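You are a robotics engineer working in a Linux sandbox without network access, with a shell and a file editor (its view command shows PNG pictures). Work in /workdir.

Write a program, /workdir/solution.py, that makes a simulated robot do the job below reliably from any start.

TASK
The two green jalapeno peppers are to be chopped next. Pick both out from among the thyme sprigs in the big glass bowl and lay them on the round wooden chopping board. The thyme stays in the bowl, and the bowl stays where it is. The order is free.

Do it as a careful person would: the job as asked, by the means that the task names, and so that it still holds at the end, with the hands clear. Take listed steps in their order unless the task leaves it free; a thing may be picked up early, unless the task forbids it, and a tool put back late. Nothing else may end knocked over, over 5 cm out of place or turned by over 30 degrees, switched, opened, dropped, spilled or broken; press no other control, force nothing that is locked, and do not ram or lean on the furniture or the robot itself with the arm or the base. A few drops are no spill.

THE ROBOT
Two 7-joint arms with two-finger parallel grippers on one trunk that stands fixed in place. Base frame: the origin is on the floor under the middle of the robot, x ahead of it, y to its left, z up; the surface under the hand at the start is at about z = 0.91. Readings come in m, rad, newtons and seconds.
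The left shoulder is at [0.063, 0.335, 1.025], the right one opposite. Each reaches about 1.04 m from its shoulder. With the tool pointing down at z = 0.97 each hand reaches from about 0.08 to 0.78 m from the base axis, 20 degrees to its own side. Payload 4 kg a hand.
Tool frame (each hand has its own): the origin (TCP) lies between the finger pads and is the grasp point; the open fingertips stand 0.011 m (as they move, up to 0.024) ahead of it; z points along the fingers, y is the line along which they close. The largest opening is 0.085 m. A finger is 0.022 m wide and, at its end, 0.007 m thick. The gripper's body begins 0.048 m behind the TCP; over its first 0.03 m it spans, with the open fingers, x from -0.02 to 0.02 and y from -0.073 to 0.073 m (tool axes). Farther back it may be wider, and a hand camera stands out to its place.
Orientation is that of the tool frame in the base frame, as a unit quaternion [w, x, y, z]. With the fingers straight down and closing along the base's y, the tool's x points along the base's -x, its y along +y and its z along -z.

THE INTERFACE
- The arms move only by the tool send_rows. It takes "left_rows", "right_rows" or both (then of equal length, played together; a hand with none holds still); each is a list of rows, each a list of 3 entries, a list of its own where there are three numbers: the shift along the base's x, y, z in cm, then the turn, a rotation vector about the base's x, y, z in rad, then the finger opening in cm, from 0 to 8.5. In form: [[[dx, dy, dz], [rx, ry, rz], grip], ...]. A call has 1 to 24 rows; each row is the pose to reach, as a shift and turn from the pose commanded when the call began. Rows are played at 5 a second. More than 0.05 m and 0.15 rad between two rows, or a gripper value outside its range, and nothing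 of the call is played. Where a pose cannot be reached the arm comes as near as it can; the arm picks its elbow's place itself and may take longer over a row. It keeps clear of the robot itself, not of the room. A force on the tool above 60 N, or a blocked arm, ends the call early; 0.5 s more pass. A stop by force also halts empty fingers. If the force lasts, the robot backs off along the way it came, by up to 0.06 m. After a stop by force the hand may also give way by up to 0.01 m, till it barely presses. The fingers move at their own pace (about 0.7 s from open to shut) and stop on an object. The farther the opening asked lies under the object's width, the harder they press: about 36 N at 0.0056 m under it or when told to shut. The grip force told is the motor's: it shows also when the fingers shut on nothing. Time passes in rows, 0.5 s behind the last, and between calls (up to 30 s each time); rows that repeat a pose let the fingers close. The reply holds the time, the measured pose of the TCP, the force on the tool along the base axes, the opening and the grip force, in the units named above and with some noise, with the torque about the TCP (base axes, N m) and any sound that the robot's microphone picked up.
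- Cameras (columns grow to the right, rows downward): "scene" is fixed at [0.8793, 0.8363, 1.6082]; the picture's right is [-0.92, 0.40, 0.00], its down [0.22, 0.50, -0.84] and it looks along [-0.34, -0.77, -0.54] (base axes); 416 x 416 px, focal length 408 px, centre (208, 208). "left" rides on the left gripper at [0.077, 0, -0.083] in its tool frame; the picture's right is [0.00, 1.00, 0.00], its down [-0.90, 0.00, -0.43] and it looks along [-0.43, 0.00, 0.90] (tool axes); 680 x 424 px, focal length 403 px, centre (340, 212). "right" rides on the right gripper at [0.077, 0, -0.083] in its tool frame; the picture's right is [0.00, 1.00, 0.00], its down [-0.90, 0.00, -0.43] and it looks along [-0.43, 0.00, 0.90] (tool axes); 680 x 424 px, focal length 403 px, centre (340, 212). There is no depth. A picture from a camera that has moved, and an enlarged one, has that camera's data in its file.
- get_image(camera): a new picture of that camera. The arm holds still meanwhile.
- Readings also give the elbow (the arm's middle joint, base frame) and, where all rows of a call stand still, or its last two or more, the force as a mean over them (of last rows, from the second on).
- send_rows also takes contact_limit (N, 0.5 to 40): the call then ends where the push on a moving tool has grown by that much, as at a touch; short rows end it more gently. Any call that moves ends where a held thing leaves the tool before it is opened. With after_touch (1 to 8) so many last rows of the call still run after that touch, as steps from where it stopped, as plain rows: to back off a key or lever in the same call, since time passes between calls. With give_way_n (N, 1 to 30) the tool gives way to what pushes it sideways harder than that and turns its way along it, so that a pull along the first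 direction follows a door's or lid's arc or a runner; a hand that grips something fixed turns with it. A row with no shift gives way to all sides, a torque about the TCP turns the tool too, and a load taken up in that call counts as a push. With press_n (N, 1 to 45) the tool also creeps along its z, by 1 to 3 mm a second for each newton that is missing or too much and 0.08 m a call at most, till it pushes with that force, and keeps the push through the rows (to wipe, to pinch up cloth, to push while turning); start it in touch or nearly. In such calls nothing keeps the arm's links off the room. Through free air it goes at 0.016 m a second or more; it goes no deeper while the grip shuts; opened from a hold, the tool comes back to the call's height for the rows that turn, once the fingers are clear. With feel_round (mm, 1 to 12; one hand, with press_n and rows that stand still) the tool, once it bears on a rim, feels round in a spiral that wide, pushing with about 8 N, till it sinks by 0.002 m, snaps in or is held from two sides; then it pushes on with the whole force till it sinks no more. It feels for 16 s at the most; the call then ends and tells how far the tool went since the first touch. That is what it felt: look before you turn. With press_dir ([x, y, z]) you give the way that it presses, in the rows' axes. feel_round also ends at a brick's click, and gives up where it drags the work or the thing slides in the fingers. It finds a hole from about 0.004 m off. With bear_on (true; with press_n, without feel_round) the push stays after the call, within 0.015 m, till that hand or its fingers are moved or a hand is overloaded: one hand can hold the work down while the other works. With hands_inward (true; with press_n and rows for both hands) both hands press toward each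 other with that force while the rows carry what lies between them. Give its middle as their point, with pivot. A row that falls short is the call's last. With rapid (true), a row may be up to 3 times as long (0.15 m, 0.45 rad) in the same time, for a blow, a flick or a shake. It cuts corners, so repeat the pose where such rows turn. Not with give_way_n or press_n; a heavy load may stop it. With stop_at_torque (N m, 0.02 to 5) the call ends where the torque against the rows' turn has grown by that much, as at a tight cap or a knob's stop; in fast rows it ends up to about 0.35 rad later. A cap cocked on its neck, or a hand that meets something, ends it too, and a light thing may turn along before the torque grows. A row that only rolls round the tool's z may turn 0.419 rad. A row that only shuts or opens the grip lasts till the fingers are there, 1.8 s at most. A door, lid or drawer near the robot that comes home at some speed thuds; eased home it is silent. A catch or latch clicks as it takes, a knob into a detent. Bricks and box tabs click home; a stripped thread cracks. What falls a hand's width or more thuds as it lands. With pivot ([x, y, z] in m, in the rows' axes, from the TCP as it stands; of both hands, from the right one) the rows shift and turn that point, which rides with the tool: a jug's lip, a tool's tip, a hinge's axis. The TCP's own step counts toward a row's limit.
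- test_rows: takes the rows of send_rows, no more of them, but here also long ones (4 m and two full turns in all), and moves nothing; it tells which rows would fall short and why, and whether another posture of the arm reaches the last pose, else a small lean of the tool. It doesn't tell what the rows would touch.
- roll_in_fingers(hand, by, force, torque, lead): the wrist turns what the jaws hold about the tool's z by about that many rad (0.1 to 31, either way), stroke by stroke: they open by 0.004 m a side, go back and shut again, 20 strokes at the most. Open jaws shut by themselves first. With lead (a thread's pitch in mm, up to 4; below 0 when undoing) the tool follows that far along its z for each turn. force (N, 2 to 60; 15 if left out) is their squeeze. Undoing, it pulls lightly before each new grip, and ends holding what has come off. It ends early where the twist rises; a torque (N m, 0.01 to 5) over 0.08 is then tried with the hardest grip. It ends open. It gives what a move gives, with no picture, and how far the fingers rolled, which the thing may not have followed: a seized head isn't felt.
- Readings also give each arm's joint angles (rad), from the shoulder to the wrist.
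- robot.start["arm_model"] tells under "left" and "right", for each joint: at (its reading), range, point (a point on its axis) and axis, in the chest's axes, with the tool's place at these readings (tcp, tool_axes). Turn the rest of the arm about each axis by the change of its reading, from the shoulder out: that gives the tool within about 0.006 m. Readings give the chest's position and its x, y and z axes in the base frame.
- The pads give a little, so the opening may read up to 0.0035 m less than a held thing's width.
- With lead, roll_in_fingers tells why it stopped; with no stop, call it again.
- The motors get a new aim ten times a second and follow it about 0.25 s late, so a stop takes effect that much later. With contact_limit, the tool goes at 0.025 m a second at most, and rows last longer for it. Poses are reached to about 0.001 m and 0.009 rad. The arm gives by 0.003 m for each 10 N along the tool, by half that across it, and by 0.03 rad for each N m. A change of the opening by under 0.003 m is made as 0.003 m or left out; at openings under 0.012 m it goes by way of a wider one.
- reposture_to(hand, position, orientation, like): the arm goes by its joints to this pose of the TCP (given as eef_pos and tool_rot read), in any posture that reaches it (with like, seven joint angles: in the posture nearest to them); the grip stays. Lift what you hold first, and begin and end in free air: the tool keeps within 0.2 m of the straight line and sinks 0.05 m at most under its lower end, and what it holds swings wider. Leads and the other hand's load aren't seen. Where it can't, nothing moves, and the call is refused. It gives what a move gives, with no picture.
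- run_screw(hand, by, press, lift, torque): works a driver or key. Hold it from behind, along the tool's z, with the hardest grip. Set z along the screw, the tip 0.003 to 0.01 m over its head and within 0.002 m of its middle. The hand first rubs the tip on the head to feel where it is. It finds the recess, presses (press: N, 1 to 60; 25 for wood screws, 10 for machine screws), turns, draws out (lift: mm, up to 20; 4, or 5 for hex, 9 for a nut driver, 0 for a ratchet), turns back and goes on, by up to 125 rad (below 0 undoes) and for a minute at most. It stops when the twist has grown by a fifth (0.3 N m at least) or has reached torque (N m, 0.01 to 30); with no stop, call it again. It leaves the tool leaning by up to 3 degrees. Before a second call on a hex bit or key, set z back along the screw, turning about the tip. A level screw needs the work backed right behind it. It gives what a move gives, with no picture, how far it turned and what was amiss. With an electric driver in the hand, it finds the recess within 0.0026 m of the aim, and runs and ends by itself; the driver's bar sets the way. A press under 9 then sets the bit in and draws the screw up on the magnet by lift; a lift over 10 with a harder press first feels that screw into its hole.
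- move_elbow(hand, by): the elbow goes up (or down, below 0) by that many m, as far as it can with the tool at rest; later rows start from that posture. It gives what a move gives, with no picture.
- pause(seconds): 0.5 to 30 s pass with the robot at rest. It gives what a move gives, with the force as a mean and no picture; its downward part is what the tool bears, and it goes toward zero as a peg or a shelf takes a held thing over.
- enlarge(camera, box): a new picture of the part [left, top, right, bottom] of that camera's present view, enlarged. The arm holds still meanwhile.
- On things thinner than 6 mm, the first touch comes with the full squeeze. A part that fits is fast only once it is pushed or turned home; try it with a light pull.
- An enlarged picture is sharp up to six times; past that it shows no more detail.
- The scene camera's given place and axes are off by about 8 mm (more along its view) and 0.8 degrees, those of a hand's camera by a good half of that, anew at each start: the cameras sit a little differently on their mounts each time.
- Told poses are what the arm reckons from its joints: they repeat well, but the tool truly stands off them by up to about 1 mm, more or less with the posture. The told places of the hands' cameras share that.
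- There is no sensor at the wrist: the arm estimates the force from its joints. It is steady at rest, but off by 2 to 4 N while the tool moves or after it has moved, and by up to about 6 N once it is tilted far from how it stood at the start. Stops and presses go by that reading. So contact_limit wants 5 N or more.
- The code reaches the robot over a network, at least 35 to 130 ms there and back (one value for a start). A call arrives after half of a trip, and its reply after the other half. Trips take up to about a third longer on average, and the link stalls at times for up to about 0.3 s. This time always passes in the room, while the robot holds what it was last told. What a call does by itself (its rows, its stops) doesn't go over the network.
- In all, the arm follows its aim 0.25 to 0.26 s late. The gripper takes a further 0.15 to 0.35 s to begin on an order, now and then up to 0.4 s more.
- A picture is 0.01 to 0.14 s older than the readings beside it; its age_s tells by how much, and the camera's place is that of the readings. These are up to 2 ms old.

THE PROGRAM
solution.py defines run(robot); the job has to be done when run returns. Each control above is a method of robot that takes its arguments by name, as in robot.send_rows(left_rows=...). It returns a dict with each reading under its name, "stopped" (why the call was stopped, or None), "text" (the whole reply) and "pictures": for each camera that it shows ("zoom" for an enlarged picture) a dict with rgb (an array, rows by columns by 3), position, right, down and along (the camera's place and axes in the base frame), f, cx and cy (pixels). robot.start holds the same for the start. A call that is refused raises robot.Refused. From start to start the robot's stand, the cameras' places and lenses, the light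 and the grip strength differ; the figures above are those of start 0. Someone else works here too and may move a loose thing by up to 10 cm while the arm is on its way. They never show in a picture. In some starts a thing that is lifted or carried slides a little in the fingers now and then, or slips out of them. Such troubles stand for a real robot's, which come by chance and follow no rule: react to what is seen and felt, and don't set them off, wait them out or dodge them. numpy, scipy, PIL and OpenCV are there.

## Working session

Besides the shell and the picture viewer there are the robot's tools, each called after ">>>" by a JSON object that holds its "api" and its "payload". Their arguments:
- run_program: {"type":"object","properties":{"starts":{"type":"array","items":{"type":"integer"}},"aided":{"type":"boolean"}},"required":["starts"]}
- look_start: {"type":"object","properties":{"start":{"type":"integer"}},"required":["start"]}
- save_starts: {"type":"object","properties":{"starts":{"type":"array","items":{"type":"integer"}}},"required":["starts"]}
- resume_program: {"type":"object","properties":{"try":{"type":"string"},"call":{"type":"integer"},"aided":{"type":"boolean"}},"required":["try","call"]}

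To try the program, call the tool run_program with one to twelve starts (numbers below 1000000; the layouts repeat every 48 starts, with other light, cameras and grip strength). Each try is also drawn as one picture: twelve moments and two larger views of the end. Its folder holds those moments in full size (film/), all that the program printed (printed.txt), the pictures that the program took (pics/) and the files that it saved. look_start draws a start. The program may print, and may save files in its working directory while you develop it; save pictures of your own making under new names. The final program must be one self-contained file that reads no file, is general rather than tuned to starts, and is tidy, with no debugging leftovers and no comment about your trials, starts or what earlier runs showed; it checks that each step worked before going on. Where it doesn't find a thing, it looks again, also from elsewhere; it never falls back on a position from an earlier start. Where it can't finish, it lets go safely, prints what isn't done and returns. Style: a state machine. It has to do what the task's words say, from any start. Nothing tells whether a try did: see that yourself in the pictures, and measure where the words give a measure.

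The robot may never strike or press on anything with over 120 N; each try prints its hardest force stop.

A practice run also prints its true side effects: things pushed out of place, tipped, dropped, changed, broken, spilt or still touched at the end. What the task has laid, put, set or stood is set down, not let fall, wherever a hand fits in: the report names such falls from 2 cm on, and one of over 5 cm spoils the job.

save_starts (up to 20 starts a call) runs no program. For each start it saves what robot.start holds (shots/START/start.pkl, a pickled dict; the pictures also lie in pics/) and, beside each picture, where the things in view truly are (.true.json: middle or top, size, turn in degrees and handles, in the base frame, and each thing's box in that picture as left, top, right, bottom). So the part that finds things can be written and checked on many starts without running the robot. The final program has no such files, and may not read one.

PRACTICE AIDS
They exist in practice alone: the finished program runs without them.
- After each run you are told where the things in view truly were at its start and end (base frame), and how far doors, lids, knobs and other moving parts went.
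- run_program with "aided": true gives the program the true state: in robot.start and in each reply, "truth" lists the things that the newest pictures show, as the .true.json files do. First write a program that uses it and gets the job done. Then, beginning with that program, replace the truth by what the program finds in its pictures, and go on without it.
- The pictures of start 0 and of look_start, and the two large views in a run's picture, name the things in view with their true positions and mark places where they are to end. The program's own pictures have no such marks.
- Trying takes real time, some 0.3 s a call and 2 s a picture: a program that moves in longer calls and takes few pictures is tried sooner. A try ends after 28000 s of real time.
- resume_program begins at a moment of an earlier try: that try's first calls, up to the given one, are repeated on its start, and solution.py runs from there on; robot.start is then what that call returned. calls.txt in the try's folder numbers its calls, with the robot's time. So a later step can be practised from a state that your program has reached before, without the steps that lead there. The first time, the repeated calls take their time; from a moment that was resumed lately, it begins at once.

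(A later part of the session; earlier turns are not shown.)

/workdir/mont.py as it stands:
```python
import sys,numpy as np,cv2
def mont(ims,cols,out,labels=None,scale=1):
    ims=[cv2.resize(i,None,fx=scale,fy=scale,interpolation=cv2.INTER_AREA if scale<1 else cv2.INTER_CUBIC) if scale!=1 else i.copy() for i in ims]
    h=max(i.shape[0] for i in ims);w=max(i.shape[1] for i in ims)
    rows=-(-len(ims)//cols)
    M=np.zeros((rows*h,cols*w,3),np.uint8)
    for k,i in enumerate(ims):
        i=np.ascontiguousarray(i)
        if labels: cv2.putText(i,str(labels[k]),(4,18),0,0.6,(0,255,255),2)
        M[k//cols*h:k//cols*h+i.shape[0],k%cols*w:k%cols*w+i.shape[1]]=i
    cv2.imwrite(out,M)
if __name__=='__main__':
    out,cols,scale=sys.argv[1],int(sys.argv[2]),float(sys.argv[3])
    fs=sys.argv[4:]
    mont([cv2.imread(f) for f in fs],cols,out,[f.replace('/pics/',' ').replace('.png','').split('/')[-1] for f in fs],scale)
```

View /workdir/runs/003_start1/film.png

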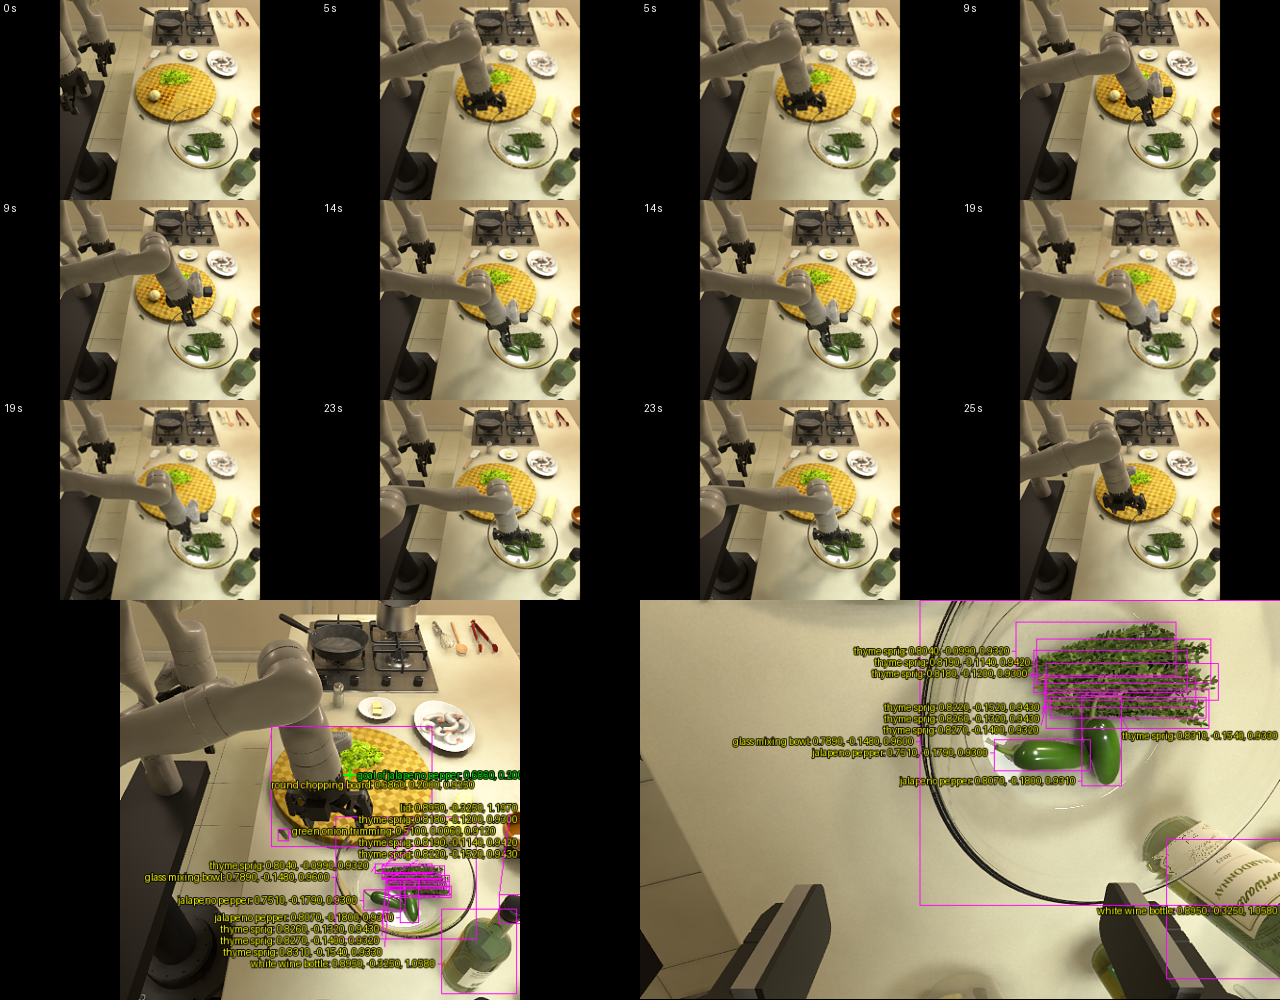

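```bash
cd /workdir; python3 mont.py v/a.png 2 1.2 runs/003_start1/pics/{002_right,005_right,007_right,010_right,012_right,027_right}.png;  python3 mont.py v/b.png 2 1.2 runs/003_start1/pics/{014_zoom,015_zoom,018_right,020_right,022_right,025_right}.png; python3 -c "
import pickle
L=pickle.load(open('runs/003_start1/log.pkl','rb'))
seen=set()
for r in L:
    for t in r.get('truth',[]):
        k=(t['name'],tuple(t['centre']))
        if k not in seen:
            seen.add(k);print(t)
"
```

```text
{'name': 'jalapeno pepper', 'centre': [0.807, -0.18, 0.931], 'size': [0.094, 0.03, 0.027], 'yaw': -78.0, 'tilt': 23, 'foot_top_z': [0.907, 0.954]}
{'name': 'round chopping board', 'centre': [0.686, 0.2, 0.925], 'size': [0.457, 0.457, 0.03], 'yaw': -155.0, 'tilt': 0, 'foot_top_z': [0.91, 0.94]}
{'name': 'jalapeno pepper', 'centre': [0.751, -0.179, 0.93], 'size': [0.099, 0.03, 0.027], 'yaw': -19.0, 'tilt': 36, 'foot_top_z': [0.907, 0.954]}
{'name': 'peeled onion', 'centre': [0.572, 0.113, 0.966], 'size': [0.058, 0.061, 0.057], 'yaw': -89.0, 'tilt': 21, 'foot_top_z': [0.925, 1.008]}
{'name': 'green onion trimming', 'centre': [0.51, 0.006, 0.912], 'size': [0.036, 0.012, 0.005], 'yaw': -55.0, 'tilt': 0, 'foot_top_z': [0.91, 0.915]}
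{'name': 'garlic chip', 'centre': [0.656, 0.116, 0.942], 'size': [0.016, 0.008, 0.004], 'yaw': -72.0, 'tilt': 0, 'foot_top_z': [0.94, 0.944]}
{'name': 'dishwasher start button', 'centre': [0.442, -0.03, 0.771], 'handles': [[0.44, -0.03, 0.771]], 'moves': 'slides', 'axis': [1.0, 0.0, 0.0], 'now': -0.0, 'shut_open': [0.0, 0.002]}
{'name': 'dishwasher program dial', 'centre': [0.433, 0.25, 0.777], 'handles': [[0.43, 0.25, 0.777]], 'moves': 'turns', 'axis': [1.0, 0.0, 0.0], 'pivot': [0.444, 0.25, 0.777], 'now': 0.0, 'shut_open': [0.0, 240.0]}
{'name': 'glass mixing bowl', 'centre': [0.789, -0.148, 0.96], 'size': [0.296, 0.296, 0.1], 'yaw': -90.0, 'tilt': 0, 'foot_top_z': [0.91, 1.01]}
{'name': 'thyme sprig', 'centre': [0.822, -0.152, 0.943], 'size': [0.132, 0.021, 0.036], 'yaw': -14.0, 'tilt': 14, 'foot_top_z': [0.921, 0.964]}
{'name': 'thyme sprig', 'centre': [0.804, -0.099, 0.932], 'size': [0.132, 0.018, 0.028], 'yaw': 4.0, 'tilt': 4, 'foot_top_z': [0.915, 0.949]}
{'name': 'thyme sprig', 'centre': [0.819, -0.114, 0.942], 'size': [0.132, 0.02, 0.031], 'yaw': 1.0, 'tilt': 14, 'foot_top_z': [0.924, 0.961]}
{'name': 'thyme sprig', 'centre': [0.826, -0.132, 0.943], 'size': [0.132, 0.02, 0.035], 'yaw': -4.0, 'tilt': 9, 'foot_top_z': [0.922, 0.964]}
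{'name': 'thyme sprig', 'centre': [0.818, -0.12, 0.93], 'size': [0.132, 0.021, 0.025], 'yaw': 1.0, 'tilt': 4, 'foot_top_z': [0.915, 0.946]}
{'name': 'thyme sprig', 'centre': [0.827, -0.14, 0.932], 'size': [0.132, 0.019, 0.027], 'yaw': -3.0, 'tilt': 3, 'foot_top_z': [0.917, 0.946]}
{'name': 'thyme sprig', 'centre': [0.831, -0.154, 0.933], 'size': [0.132, 0.014, 0.03], 'yaw': -10.0, 'tilt': 1, 'foot_top_z': [0.917, 0.948]}
{'name': 'lid', 'centre': [0.895, -0.325, 1.197], 'size': [0.033, 0.033, 0.024], 'yaw': -160.0, 'tilt': 0, 'foot_top_z': [1.185, 1.209]}
{'name': 'white wine bottle', 'centre': [0.895, -0.325, 1.058], 'size': [0.076, 0.076, 0.296], 'yaw': -160.0, 'tilt': 0, 'foot_top_z': [0.91, 1.206]}
{'name': 'lid', 'centre': [0.82, -0.46, 1.191], 'size': [0.033, 0.033, 0.02], 'yaw': -170.0, 'tilt': 0, 'foot_top_z': [1.181, 1.201]}
{'name': 'corn cob', 'centre': [0.97, 0.068, 0.934], 'size': [0.186, 0.052, 0.051], 'yaw': -113.0, 'tilt': 2, 'foot_top_z': [0.906, 0.963]}
```

View /workdir/v/a.png

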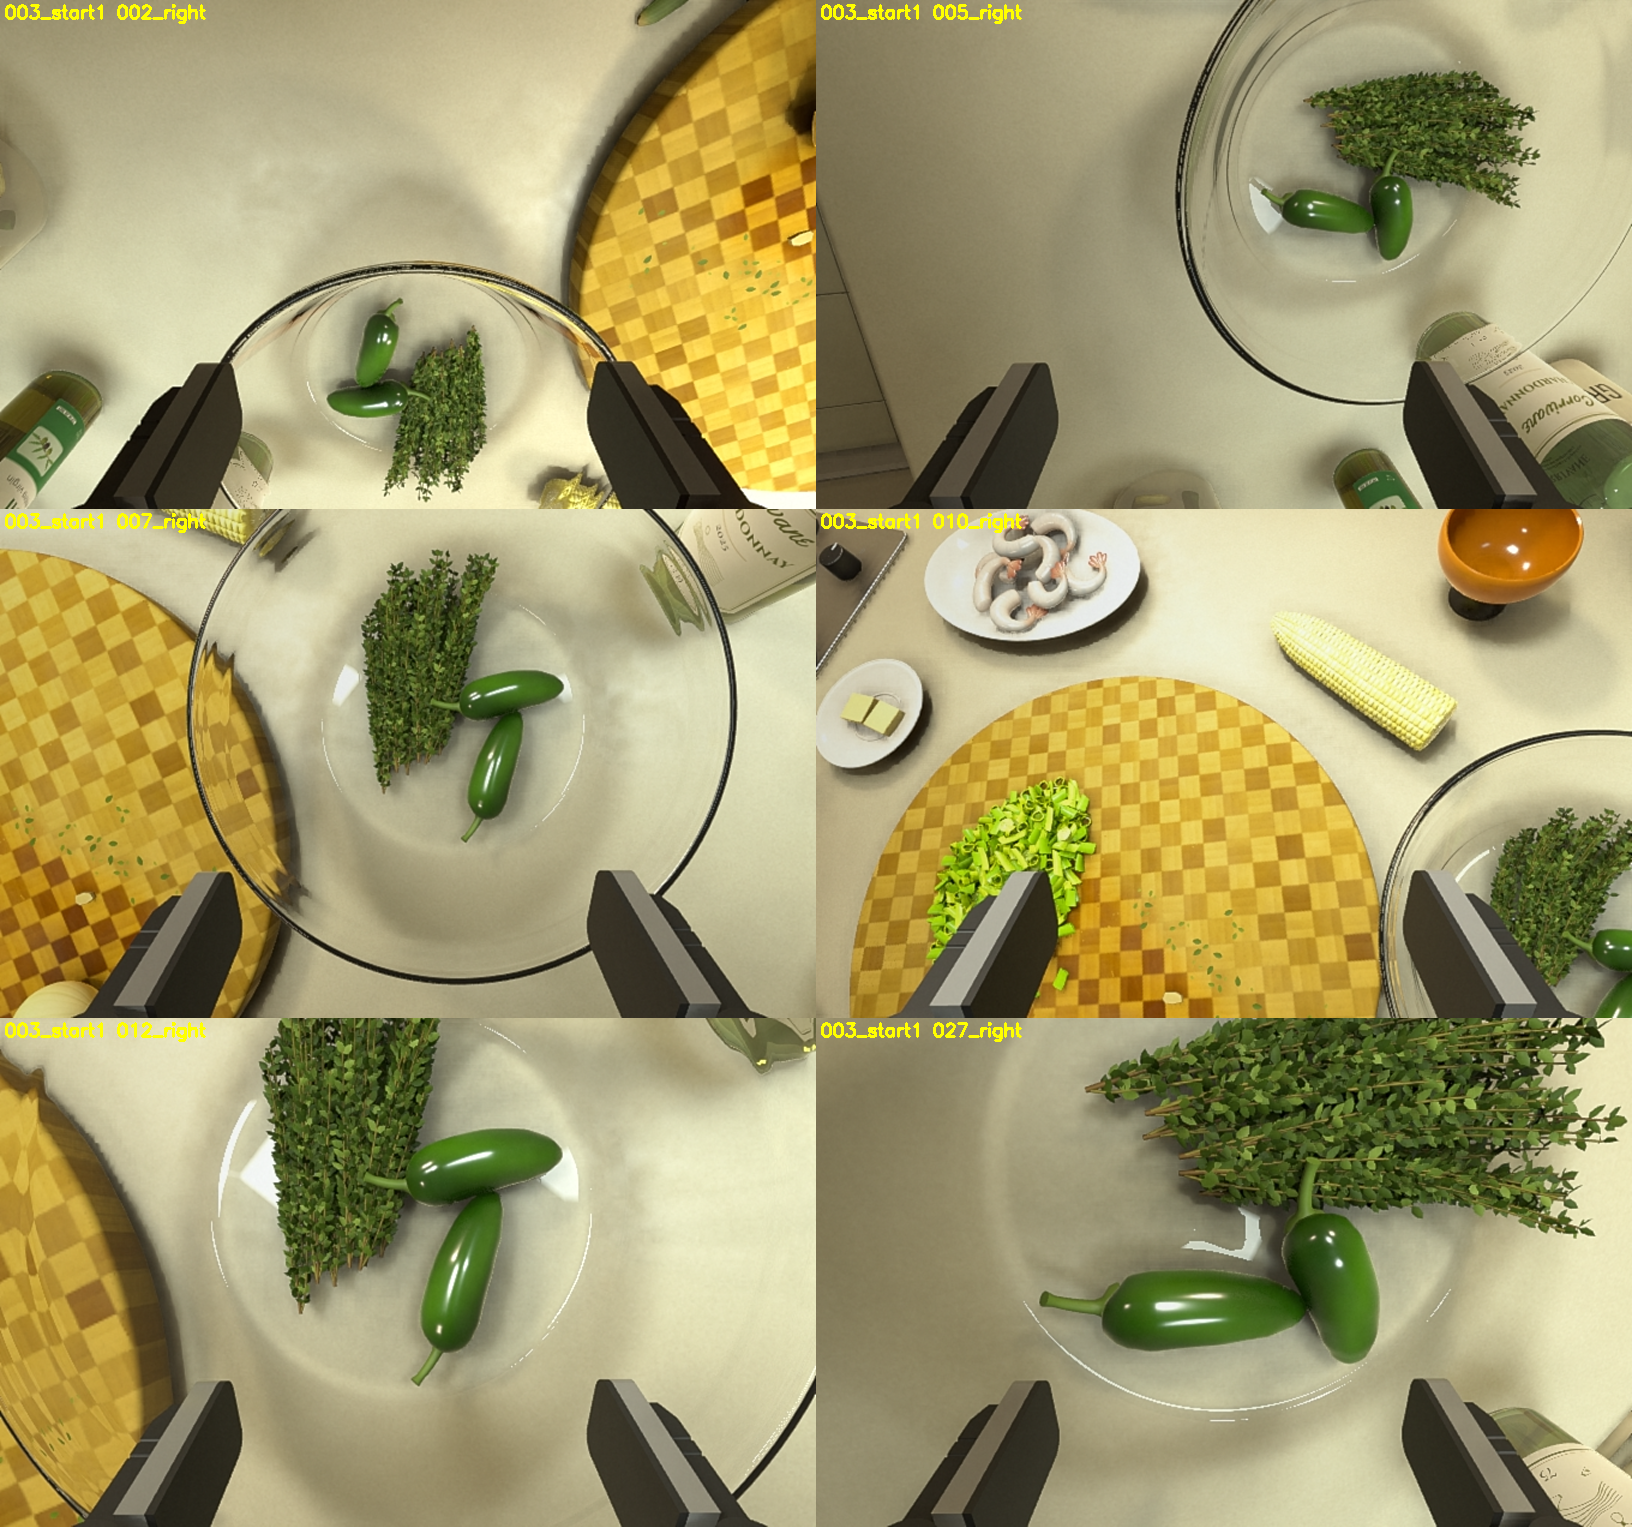

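View /workdir/v/b.png

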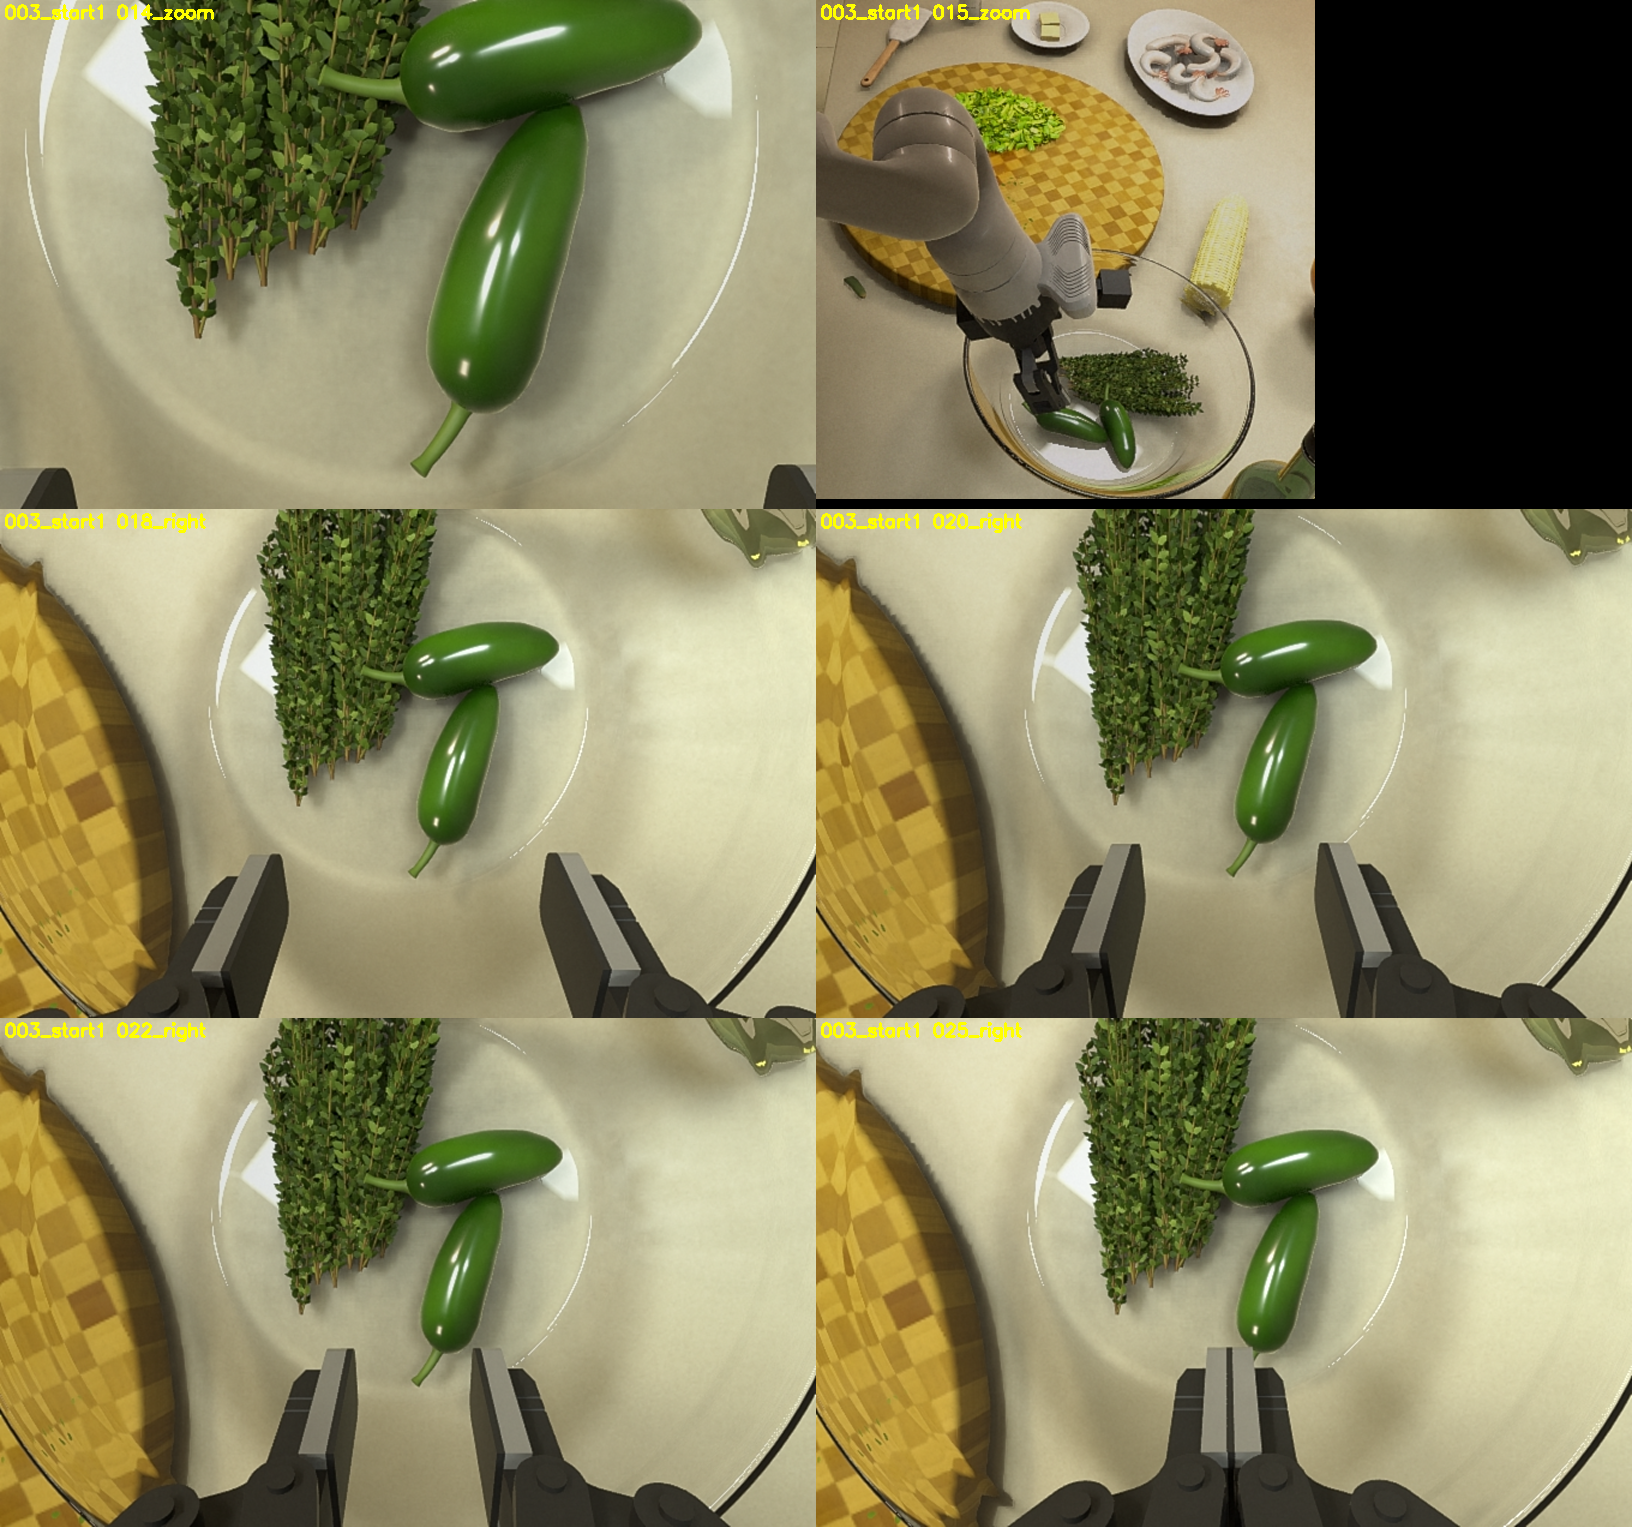

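```bash
cd /workdir; df -h . | tail -1; cat > solution.py <<'E'
import numpy as np, pickle, time
from scipy.spatial.transform import Rotation as Rot

def rot(q): return Rot.from_quat([q[1],q[2],q[3],q[0]])
SH=np.array([0.06,-0.33,1.025])
def az(p): return np.arctan2(p[1]-SH[1],p[0]-SH[0])
def tool(p,yaw,tilt):
    R=Rot.from_euler('z',yaw)*Rot.from_euler('x',np.pi)
    d=p[:2]-SH[:2]; d=d/np.linalg.norm(d)
    return Rot.from_rotvec(np.array([d[1],-d[0],0])*tilt)*R
def mintilt(p):
    r=np.linalg.norm(p[:2]-SH[:2])
    for t in np.arange(0,1.2,0.02):
        if np.hypot(r-0.3095*np.sin(t),p[2]+0.3095*np.cos(t)-SH[2])<0.715: return t
def run(robot):
    log=[('start',robot.start)]
    try: go(robot,log)
    finally: pickle.dump(log,open('log.pkl','wb'))
def go(robot,log):
    st={'r':robot.start}; known={}
    def show(tag,r):
        print(tag,r.get('t'),r.get('right_eef_pos'),'F',r.get('right_wrist_force'),'w',r.get('right_gripper_width'),r.get('right_finger_force'),r['stopped'],[(t['centre'],t['yaw']) for t in r['truth'] if 'jala' in t['name']],
          {k:v for k,v in r.items() if not k.startswith(('left_','right_','chest','right joints')) and k not in('t','text','truth','pictures','stopped','taken')})
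    def move(tag,p,R,g,step=0.035,**k):
        r=st['r'];p0=np.array(r['right_eef_pos']);R0=rot(r['right_tool_rot'])
        d=p-p0; w=(R*R0.inv()).as_rotvec()
        n=int(max(np.linalg.norm(d)/step,np.linalg.norm(w)/0.14))+1
        r=robot.send_rows(right_rows=[[list(d*100*i/n),list(w*i/n),g] for i in range(1,n+1)],**k)
        st['r']=r;log.append((tag,r));show(tag,r);return r
    def grip(g):
        r=robot.send_rows(right_rows=[[[0,0,0],[0,0,0],g]]*2);st['r']=r;log.append(('grip',r));show('grip %.1f'%g,r);return r
    def pic(tag,c='right'):
        r=robot.get_image(camera=c);log.append((tag,r));show('pic '+tag,r);return r['truth']
    T=robot.start['truth']
    board=np.array([t['centre'] for t in T if 'board' in t['name']][0])
    bowl=board+[0.103,-0.348,0];bowl[2]=0.93
    p=np.array([0.5,-0.25,1.18]); move('turn',p,tool(p,np.pi/2,0.2),8.5)
    def view(tag,c,h,dy=0):
        cam=np.array([c[0]-0.02,c[1]+dy,c[2]+h]); a=az(cam)
        for t in np.arange(0.44,1.2,0.02):
            R=tool(cam,a,t);p=cam-R.apply([0.077,0,-0.083])
            if mintilt(p)<=t:break
        move(tag,p,R,8.5);return pic(tag)
    view('board',board+[-0.04,-0.08,0],0.40)
    n=0
    for attempt in range(5):
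        view('bowlA',bowl,0.33,0.06);T=view('bowlB',bowl,0.27,-0.05)
        P=[t for t in T if 'jala' in t['name'] and np.linalg.norm(np.array(t['centre'])[:2]-bowl[:2])<0.12]
        if not P:break
        t=min(P,key=lambda t:t['centre'][0]);size=t['size'][0]
        spot=board+([0.05,-0.11,0] if size>0.096 else [-0.03,-0.15,0]);spot[2]=0.96
        for k in range(3):
            yaw=np.radians(t['yaw']);c=np.array(t['centre'])+0.008*np.array([np.cos(yaw),np.sin(yaw),0]);c[2]=0.929
            yaw=(yaw-az(c)+1.2)%np.pi-1.2+az(c)
            tilt=max(mintilt(c+[0,0,0.015]),mintilt(spot+[0,0,0.01]));R=tool(c,yaw,tilt);z=R.apply([0,0,1])
            low=min(R.apply([[a,b,0.021] for a in(-.011,.011) for b in (-.03,.03)])[:,2])
            d=(0.917-low-c[2])/-z[2];g=c-z*d
            print('tilt',tilt,'d',d)
            move('hover',g-z*0.09,R,4.6);T=pic('hover')
            t2=[u for u in T if 'jala' in u['name'] and u['size'][0]==size][0]
            if np.linalg.norm(np.subtract(t2['centre'],t['centre']))<0.003:break
            t=t2
        move('near',g-z*0.03,R,4.6);pic('near')
        move('down',g,R,4.6,contact_limit=6);pic('down')
        if n==0:
            move('touch',g-[0,0,0.01],R,4.6,step=0.001,contact_limit=5);move('back',g,R,4.6)
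        for w in (3.2,2.8,2.4):grip(w)
        pic('held')
        r=move('lift',g+[0,0,0.03]-z*0.02,R,2.4,step=0.015);pic('lifted')
        if r['stopped']:continue
        r=move('lift',g+[0,0,0.03]-z*0.09,R,2.4,step=0.025);pic('high')
        if r['stopped']:continue
        R2=Rot.from_euler('z',az(spot)-az(c))*R;z2=R2.apply([0,0,1]);s=spot.copy();s[2]=g[2]+0.025
        r=move('carry',s-z2*0.095,R2,2.4);pic('over')
        if r['stopped']:continue
        r=move('lower',s-z2*0.02,R2,2.4,step=0.025)
        if r['stopped']:continue
        move('set',s-[0,0,0.008],R2,2.4,step=0.002,contact_limit=5);pic('set')
        grip(4.2);move('up',s-z2*0.1,R2,4.2,step=0.02);pic('left');n+=1
    view('end',board+[-0.04,-0.08,0],0.40);pic('end','scene')
E
```

```text
/dev/vda        252G  1.5G   80G   2% /
```

>>> {"api": "run_program", "payload": {"starts": [0,1,2,3,4,5,6,7,8,9,10,11], "aided": true}}

```text
start 0: the program ran to its end; ended at 92 s after 82 calls; force stops 0; side effects: none; picture: runs/004_start0/film.png
truly, at the start (base frame, m): jalapeno pepper middle [0.757, -0.23, 0.931], turned -78.0 degrees; round chopping board middle [0.636, 0.15, 0.925], turned -155.0 degrees; jalapeno pepper middle [0.701, -0.229, 0.93], turned -19.0 degrees; peeled onion middle [0.522, 0.063, 0.966], turned -89.0 degrees; green onion trimming middle [0.46, -0.044, 0.912], turned -55.0 degrees; garlic chip middle [0.606, 0.066, 0.942], turned -72.0 degrees; onion peel middle [0.555, -0.518, 0.958], turned -18.0 degrees; onion peel middle [0.541, -0.511, 0.93], turned -90.0 degrees; dishwasher program dial middle [0.383, 0.2, 0.777], turned to 0.0 degrees (shut 0.0, open 240.0); green onion trimming middle [0.563, -0.496, 0.916], turned -10.0 degrees;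 onion peel middle [0.57, -0.509, 0.934], turned -17.0 degrees; scrap tub middle [0.575, -0.515, 0.952], turned -90.0 degrees; glass mixing bowl middle [0.739, -0.198, 0.96], turned -90.0 degrees; onion peel middle [0.562, -0.523, 0.938], turned -49.0 degrees; onion peel middle [0.572, -0.541, 0.965], turned 89.0 degrees; dishwasher start button middle [0.392, -0.08, 0.771], slid to -0.0 (shut 0.0, open 0.002)
truly, at the end (base frame, m): jalapeno pepper middle [0.602, 0.005, 0.952], turned -54.0 degrees; round chopping board middle [0.636, 0.15, 0.925], turned -155.0 degrees; jalapeno pepper middle [0.667, 0.078, 0.954], turned 33.0 degrees; peeled onion middle [0.522, 0.063, 0.966], turned -89.0 degrees; garlic chip middle [0.606, 0.066, 0.942], turned -72.0 degrees; green onion trimming middle [0.46, -0.044, 0.912], turned -55.0 degrees; dishwasher program dial middle [0.383, 0.2, 0.777], turned to 0.0 degrees (shut 0.0, open 240.0); glass mixing bowl middle [0.739, -0.198, 0.96], turned -90.0 degrees; thyme sprig middle [0.754, -0.15, 0.932], turned 5.0 degrees; thyme sprig middle [0.769, -0.165, 0.942], turned 1.0 degrees; dishwasher power button middle [0.392, 0.26, 0.771], slid to -0.0 (shut 0.0, open 0.002); thyme sprig middle [0.768, -0.17, 0.93], turned 1.0 degrees; thyme sprig middle [0.776, -0.181, 0.943], turned -4.0 degrees; dishwasher start button middle [0.392, -0.08, 0.771], slid to -0.0 (shut 0.0, open 0.002); thyme sprig middle [0.774, -0.202, 0.943], turned -15.0 degrees; thyme sprig middle [0.777, -0.189, 0.932], turned -4.0 degrees
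truly, parts that move: dishwasher program dial turns from 0 (shut) to 240 (open) degrees: 0 at the start, 0 to 0 on the way, 0 at the end; dishwasher start button slides from 0 (shut) to 2 (open) mm: -0 at the start, -0 to -0 on the way, -0 at the end; dishwasher power button slides from 0 (shut) to 2 (open) mm: -0 at the start, -0 to -0 on the way, -0 at the end
.667, 0.078, 0.954], 33.0)] {'right hand out of reach, approached as far as the arm can': 'row 2 (row 2: joint 4 at its end (1 is at the shoulder); short by 0.006 m and 0.0 rad)'}
pic high None None F None w None None None [([0.75, -0.232, 1.016], -78.0), ([0.667, 0.078, 0.954], 33.0)] {}
carry 74.5 [0.5978, -0.0059, 1.0608] F [0.5, 0.0, 0.5] w 0.0268 10.5 None [([0.595, 0.001, 1.048], -54.0), ([0.667, 0.078, 0.954], 33.0)] {}
pic over None None F None w None None None [([0.595, 0.001, 1.048], -54.0), ([0.667, 0.078, 0.954], 33.0)] {}
lower 76.1 [0.6043, 0.0, 0.985] F [0.1, 0.1, 0.5] w 0.0268 10.7 None [([0.601, 0.006, 0.972], -55.0), ([0.667, 0.078, 0.954], 33.0)] {}
set 79.6 [0.6056, -0.0004, 0.9657] F [1.0, 0.1, -0.9] w 0.0268 10.9 stopped in row 14 (right hand): the force on the tool changed by as much as was asked; the commanded pose now lies on the row's line, as far along as the tool got [([0.603, 0.006, 0.953], -55.0), ([0.667, 0.078, 0.954], 33.0)] {'stopped in row 14 (right hand)': "the force on the tool changed by as much as was asked; the commanded pose now lies on the row's line, as far along as the tool got"}
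pic set None None F None w None None None [([0.603, 0.006, 0.953], -55.0), ([0.667, 0.078, 0.954], 33.0)] {}
grip 4.2 81.2 [0.6055, -0.0004, 0.9657] F [1.1, 0.3, -1.2] w 0.0424 0.0 None [([0.602, 0.005, 0.952], -54.0), ([0.667, 0.078, 0.954], 33.0)] {}
up 83.0 [0.5976, -0.0051, 1.0654] F [0.5, -0.7, 0.0] w 0.0424 0.1 None [([0.602, 0.005, 0.952], -54.0), ([0.667, 0.078, 0.954], 33.0)] {}
pic left None None F None w None None None [([0.602, 0.005, 0.952], -54.0), ([0.667, 0.078, 0.954], 33.0)] {}
bowlA 87.3 [0.6865, -0.1468, 1.1517] F [1.3, 1.6, -0.9] w 0.0852 0.1 None [([0.602, 0.005, 0.952], -54.0), ([0.667, 0.078, 0.954], 33.0)] {}
pic bowlA None None F None w None None None [([0.602, 0.005, 0.952], -54.0), ([0.667, 0.078, 0.954], 33.0)] {}
bowlB 88.8 [0.6849, -0.252, 1.0923] F [1.1, 1.7, 0.9] w 0.0852 0.0 None [([0.602, 0.005, 0.952], -54.0), ([0.667, 0.078, 0.954], 33.0)] {}
pic bowlB None None F None w None None None [([0.602, 0.005, 0.952], -54.0), ([0.667, 0.078, 0.954], 33.0)] {}
end 91.8 [0.549, 0.0485, 1.2169] F [0.1, -0.3, -0.5] w 0.0852 0.1 None [([0.602, 0.005, 0.952], -54.0), ([0.667, 0.078, 0.954], 33.0)] {}
pic end None None F None w None None None [([0.602, 0.005, 0.952], -54.0), ([0.667, 0.078, 0.954], 33.0)] {}
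pic end None None F None w None None None [([0.602, 0.005, 0.952], -54.0), ([0.667, 0.078, 0.954], 33.0)] {}

start 1: the program ran to its end; ended at 75 s after 64 calls; force stops 0; side effects: none; picture: runs/004_start1/film.png
truly, at the start (base frame, m): jalapeno pepper middle [0.807, -0.18, 0.931], turned -78.0 degrees; round chopping board middle [0.686, 0.2, 0.925], turned -155.0 degrees; jalapeno pepper middle [0.751, -0.179, 0.93], turned -19.0 degrees; peeled onion middle [0.572, 0.113, 0.966], turned -89.0 degrees; green onion trimming middle [0.51, 0.006, 0.912], turned -55.0 degrees; garlic chip middle [0.656, 0.116, 0.942], turned -72.0 degrees; dishwasher start button middle [0.442, -0.03, 0.771], slid to -0.0 (shut 0.0, open 0.002); dishwasher program dial middle [0.433, 0.25, 0.777], turned to 0.0 degrees (shut 0.0, open 240.0)
truly, at the end (base frame, m): jalapeno pepper middle [0.655, 0.058, 0.953], turned -55.0 degrees; round chopping board middle [0.686, 0.2, 0.925], turned -155.0 degrees; jalapeno pepper middle [0.797, 0.155, 0.953], turned -81.0 degrees; peeled onion middle [0.572, 0.113, 0.966], turned -89.0 degrees; garlic chip middle [0.656, 0.116, 0.942], turned -72.0 degrees; green onion trimming middle [0.51, 0.006, 0.912], turned -55.0 degrees; thyme sprig middle [0.803, -0.1, 0.932], turned 5.0 degrees; glass mixing bowl middle [0.788, -0.149, 0.96], turned -90.0 degrees; thyme sprig middle [0.818, -0.115, 0.942], turned 1.0 degrees; dishwasher start button middle [0.442, -0.03, 0.771], slid to -0.0 (shut 0.0, open 0.002); dishwasher program dial middle [0.433, 0.25, 0.777], turned to 0.0 degrees (shut 0.0, open 240.0); thyme sprig middle [0.817, -0.12, 0.93], turned 1.0 degrees; thyme sprig middle [0.825, -0.132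, 0.943], turned -3.0 degrees; thyme sprig middle [0.822, -0.153, 0.943], turned -15.0 degrees; thyme sprig middle [0.827, -0.139, 0.932], turned -4.0 degrees
truly, parts that move: dishwasher start button slides from 0 (shut) to 2 (open) mm: -0 at the start, -0 to -0 on the way, -0 at the end; dishwasher program dial turns from 0 (shut) to 240 (open) degrees: 0 at the start, 0 to 0 on the way, 0 at the end
0.953], -38.0)] {}
lift 54.2 [0.7787, -0.1949, 1.0626] F [0.8, 0.8, -0.5] w 0.0275 10.5 None [([0.781, -0.187, 1.047], -77.0), ([0.761, 0.139, 0.953], -42.0)] {}
pic high None None F None w None None None [([0.781, -0.187, 1.048], -77.0), ([0.761, 0.139, 0.953], -42.0)] {}
carry 56.5 [0.6338, 0.036, 1.0619] F [1.2, 1.6, -0.3] w 0.0275 10.0 None [([0.633, 0.045, 1.046], -55.0), ([0.765, 0.143, 0.953], -47.0)] {}
pic over None None F None w None None None [([0.633, 0.045, 1.047], -55.0), ([0.765, 0.143, 0.953], -47.0)] {}
lower 58.2 [0.6515, 0.0469, 0.9894] F [-0.2, 1.7, -0.4] w 0.0275 10.4 None [([0.651, 0.056, 0.974], -55.0), ([0.768, 0.145, 0.953], -50.0)] {}
set 61.8 [0.6556, 0.0498, 0.9679] F [-0.2, 0.8, 1.2] w 0.0275 10.5 stopped in row 14 (right hand): the force on the tool changed by as much as was asked; the commanded pose now lies on the row's line, as far along as the tool got [([0.655, 0.058, 0.952], -55.0), ([0.777, 0.15, 0.953], -60.0)] {'stopped in row 14 (right hand)': "the force on the tool changed by as much as was asked; the commanded pose now lies on the row's line, as far along as the tool got"}
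pic set None None F None w None None None [([0.655, 0.058, 0.953], -55.0), ([0.778, 0.15, 0.953], -60.0)] {}
grip 4.2 63.3 [0.6556, 0.0498, 0.9683] F [0.2, 1.3, 1.3] w 0.0425 0.0 None [([0.655, 0.058, 0.953], -55.0), ([0.788, 0.154, 0.953], -72.0)] {}
up 65.1 [0.6321, 0.0345, 1.066] F [0.5, 1.7, -1.4] w 0.0425 0.0 None [([0.655, 0.058, 0.953], -55.0), ([0.793, 0.155, 0.953], -77.0)] {}
pic left None None F None w None None None [([0.655, 0.058, 0.953], -55.0), ([0.793, 0.155, 0.953], -77.0)] {}
bowlA 68.7 [0.7367, -0.0983, 1.1524] F [-0.6, 0.5, -1.8] w 0.0847 0.1 None [([0.655, 0.058, 0.953], -55.0), ([0.793, 0.155, 0.953], -77.0)] {}
pic bowlA None None F None w None None None [([0.655, 0.058, 0.953], -55.0), ([0.793, 0.155, 0.953], -77.0)] {}
bowlB 71.0 [0.7354, -0.2037, 1.0919] F [-0.2, 0.5, -1.6] w 0.0847 0.0 None [([0.655, 0.058, 0.953], -55.0), ([0.796, 0.155, 0.953], -80.0)] {}
pic bowlB None None F None w None None None [([0.655, 0.058, 0.953], -55.0), ([0.796, 0.155, 0.953], -80.0)] {}
end 74.8 [0.6064, 0.103, 1.2142] F [0.8, 0.8, -0.4] w 0.0847 0.1 None [([0.655, 0.058, 0.953], -55.0), ([0.797, 0.155, 0.953], -81.0)] {}
pic end None None F None w None None None [([0.655, 0.058, 0.953], -55.0), ([0.797, 0.155, 0.953], -81.0)] {}
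pic end None None F None w None None None [([0.655, 0.058, 0.953], -55.0), ([0.797, 0.155, 0.953], -81.0)] {}

start 2: the program ran to its end; ended at 72 s after 64 calls; force stops 0; side effects: jalapeno pepper was let fall 2 cm into its place; picture: runs/004_start2/film.png
truly, at the start (base frame, m): jalapeno pepper middle [0.757, -0.13, 0.931], turned -78.0 degrees; round chopping board middle [0.636, 0.25, 0.925], turned -155.0 degrees; jalapeno pepper middle [0.701, -0.129, 0.93], turned -19.0 degrees; peeled onion middle [0.522, 0.163, 0.966], turned -89.0 degrees; green onion trimming middle [0.46, 0.056, 0.912], turned -55.0 degrees; garlic chip middle [0.606, 0.166, 0.942], turned -72.0 degrees; dishwasher start button middle [0.392, 0.02, 0.771], slid to -0.0 (shut 0.0, open 0.002); onion peel middle [0.555, -0.418, 0.958], turned -18.0 degrees; onion peel middle [0.54, -0.411, 0.93], turned -90.0 degrees; dishwasher program dial middle [0.383, 0.3, 0.777], turned to 0.0 degrees (shut 0.0, open 240.0); scrap tub middle [0.575, -0.415, 0.952], turned -90.0 degrees; onion peel middle [0.57, -0.409, 0.934], turned -17.0 degrees; onion peel middle [0.572, -0.441, 0.965], turned 88.0 degrees; onion peel middle [0.562, -0.423, 0.938], turned -49.0 degrees
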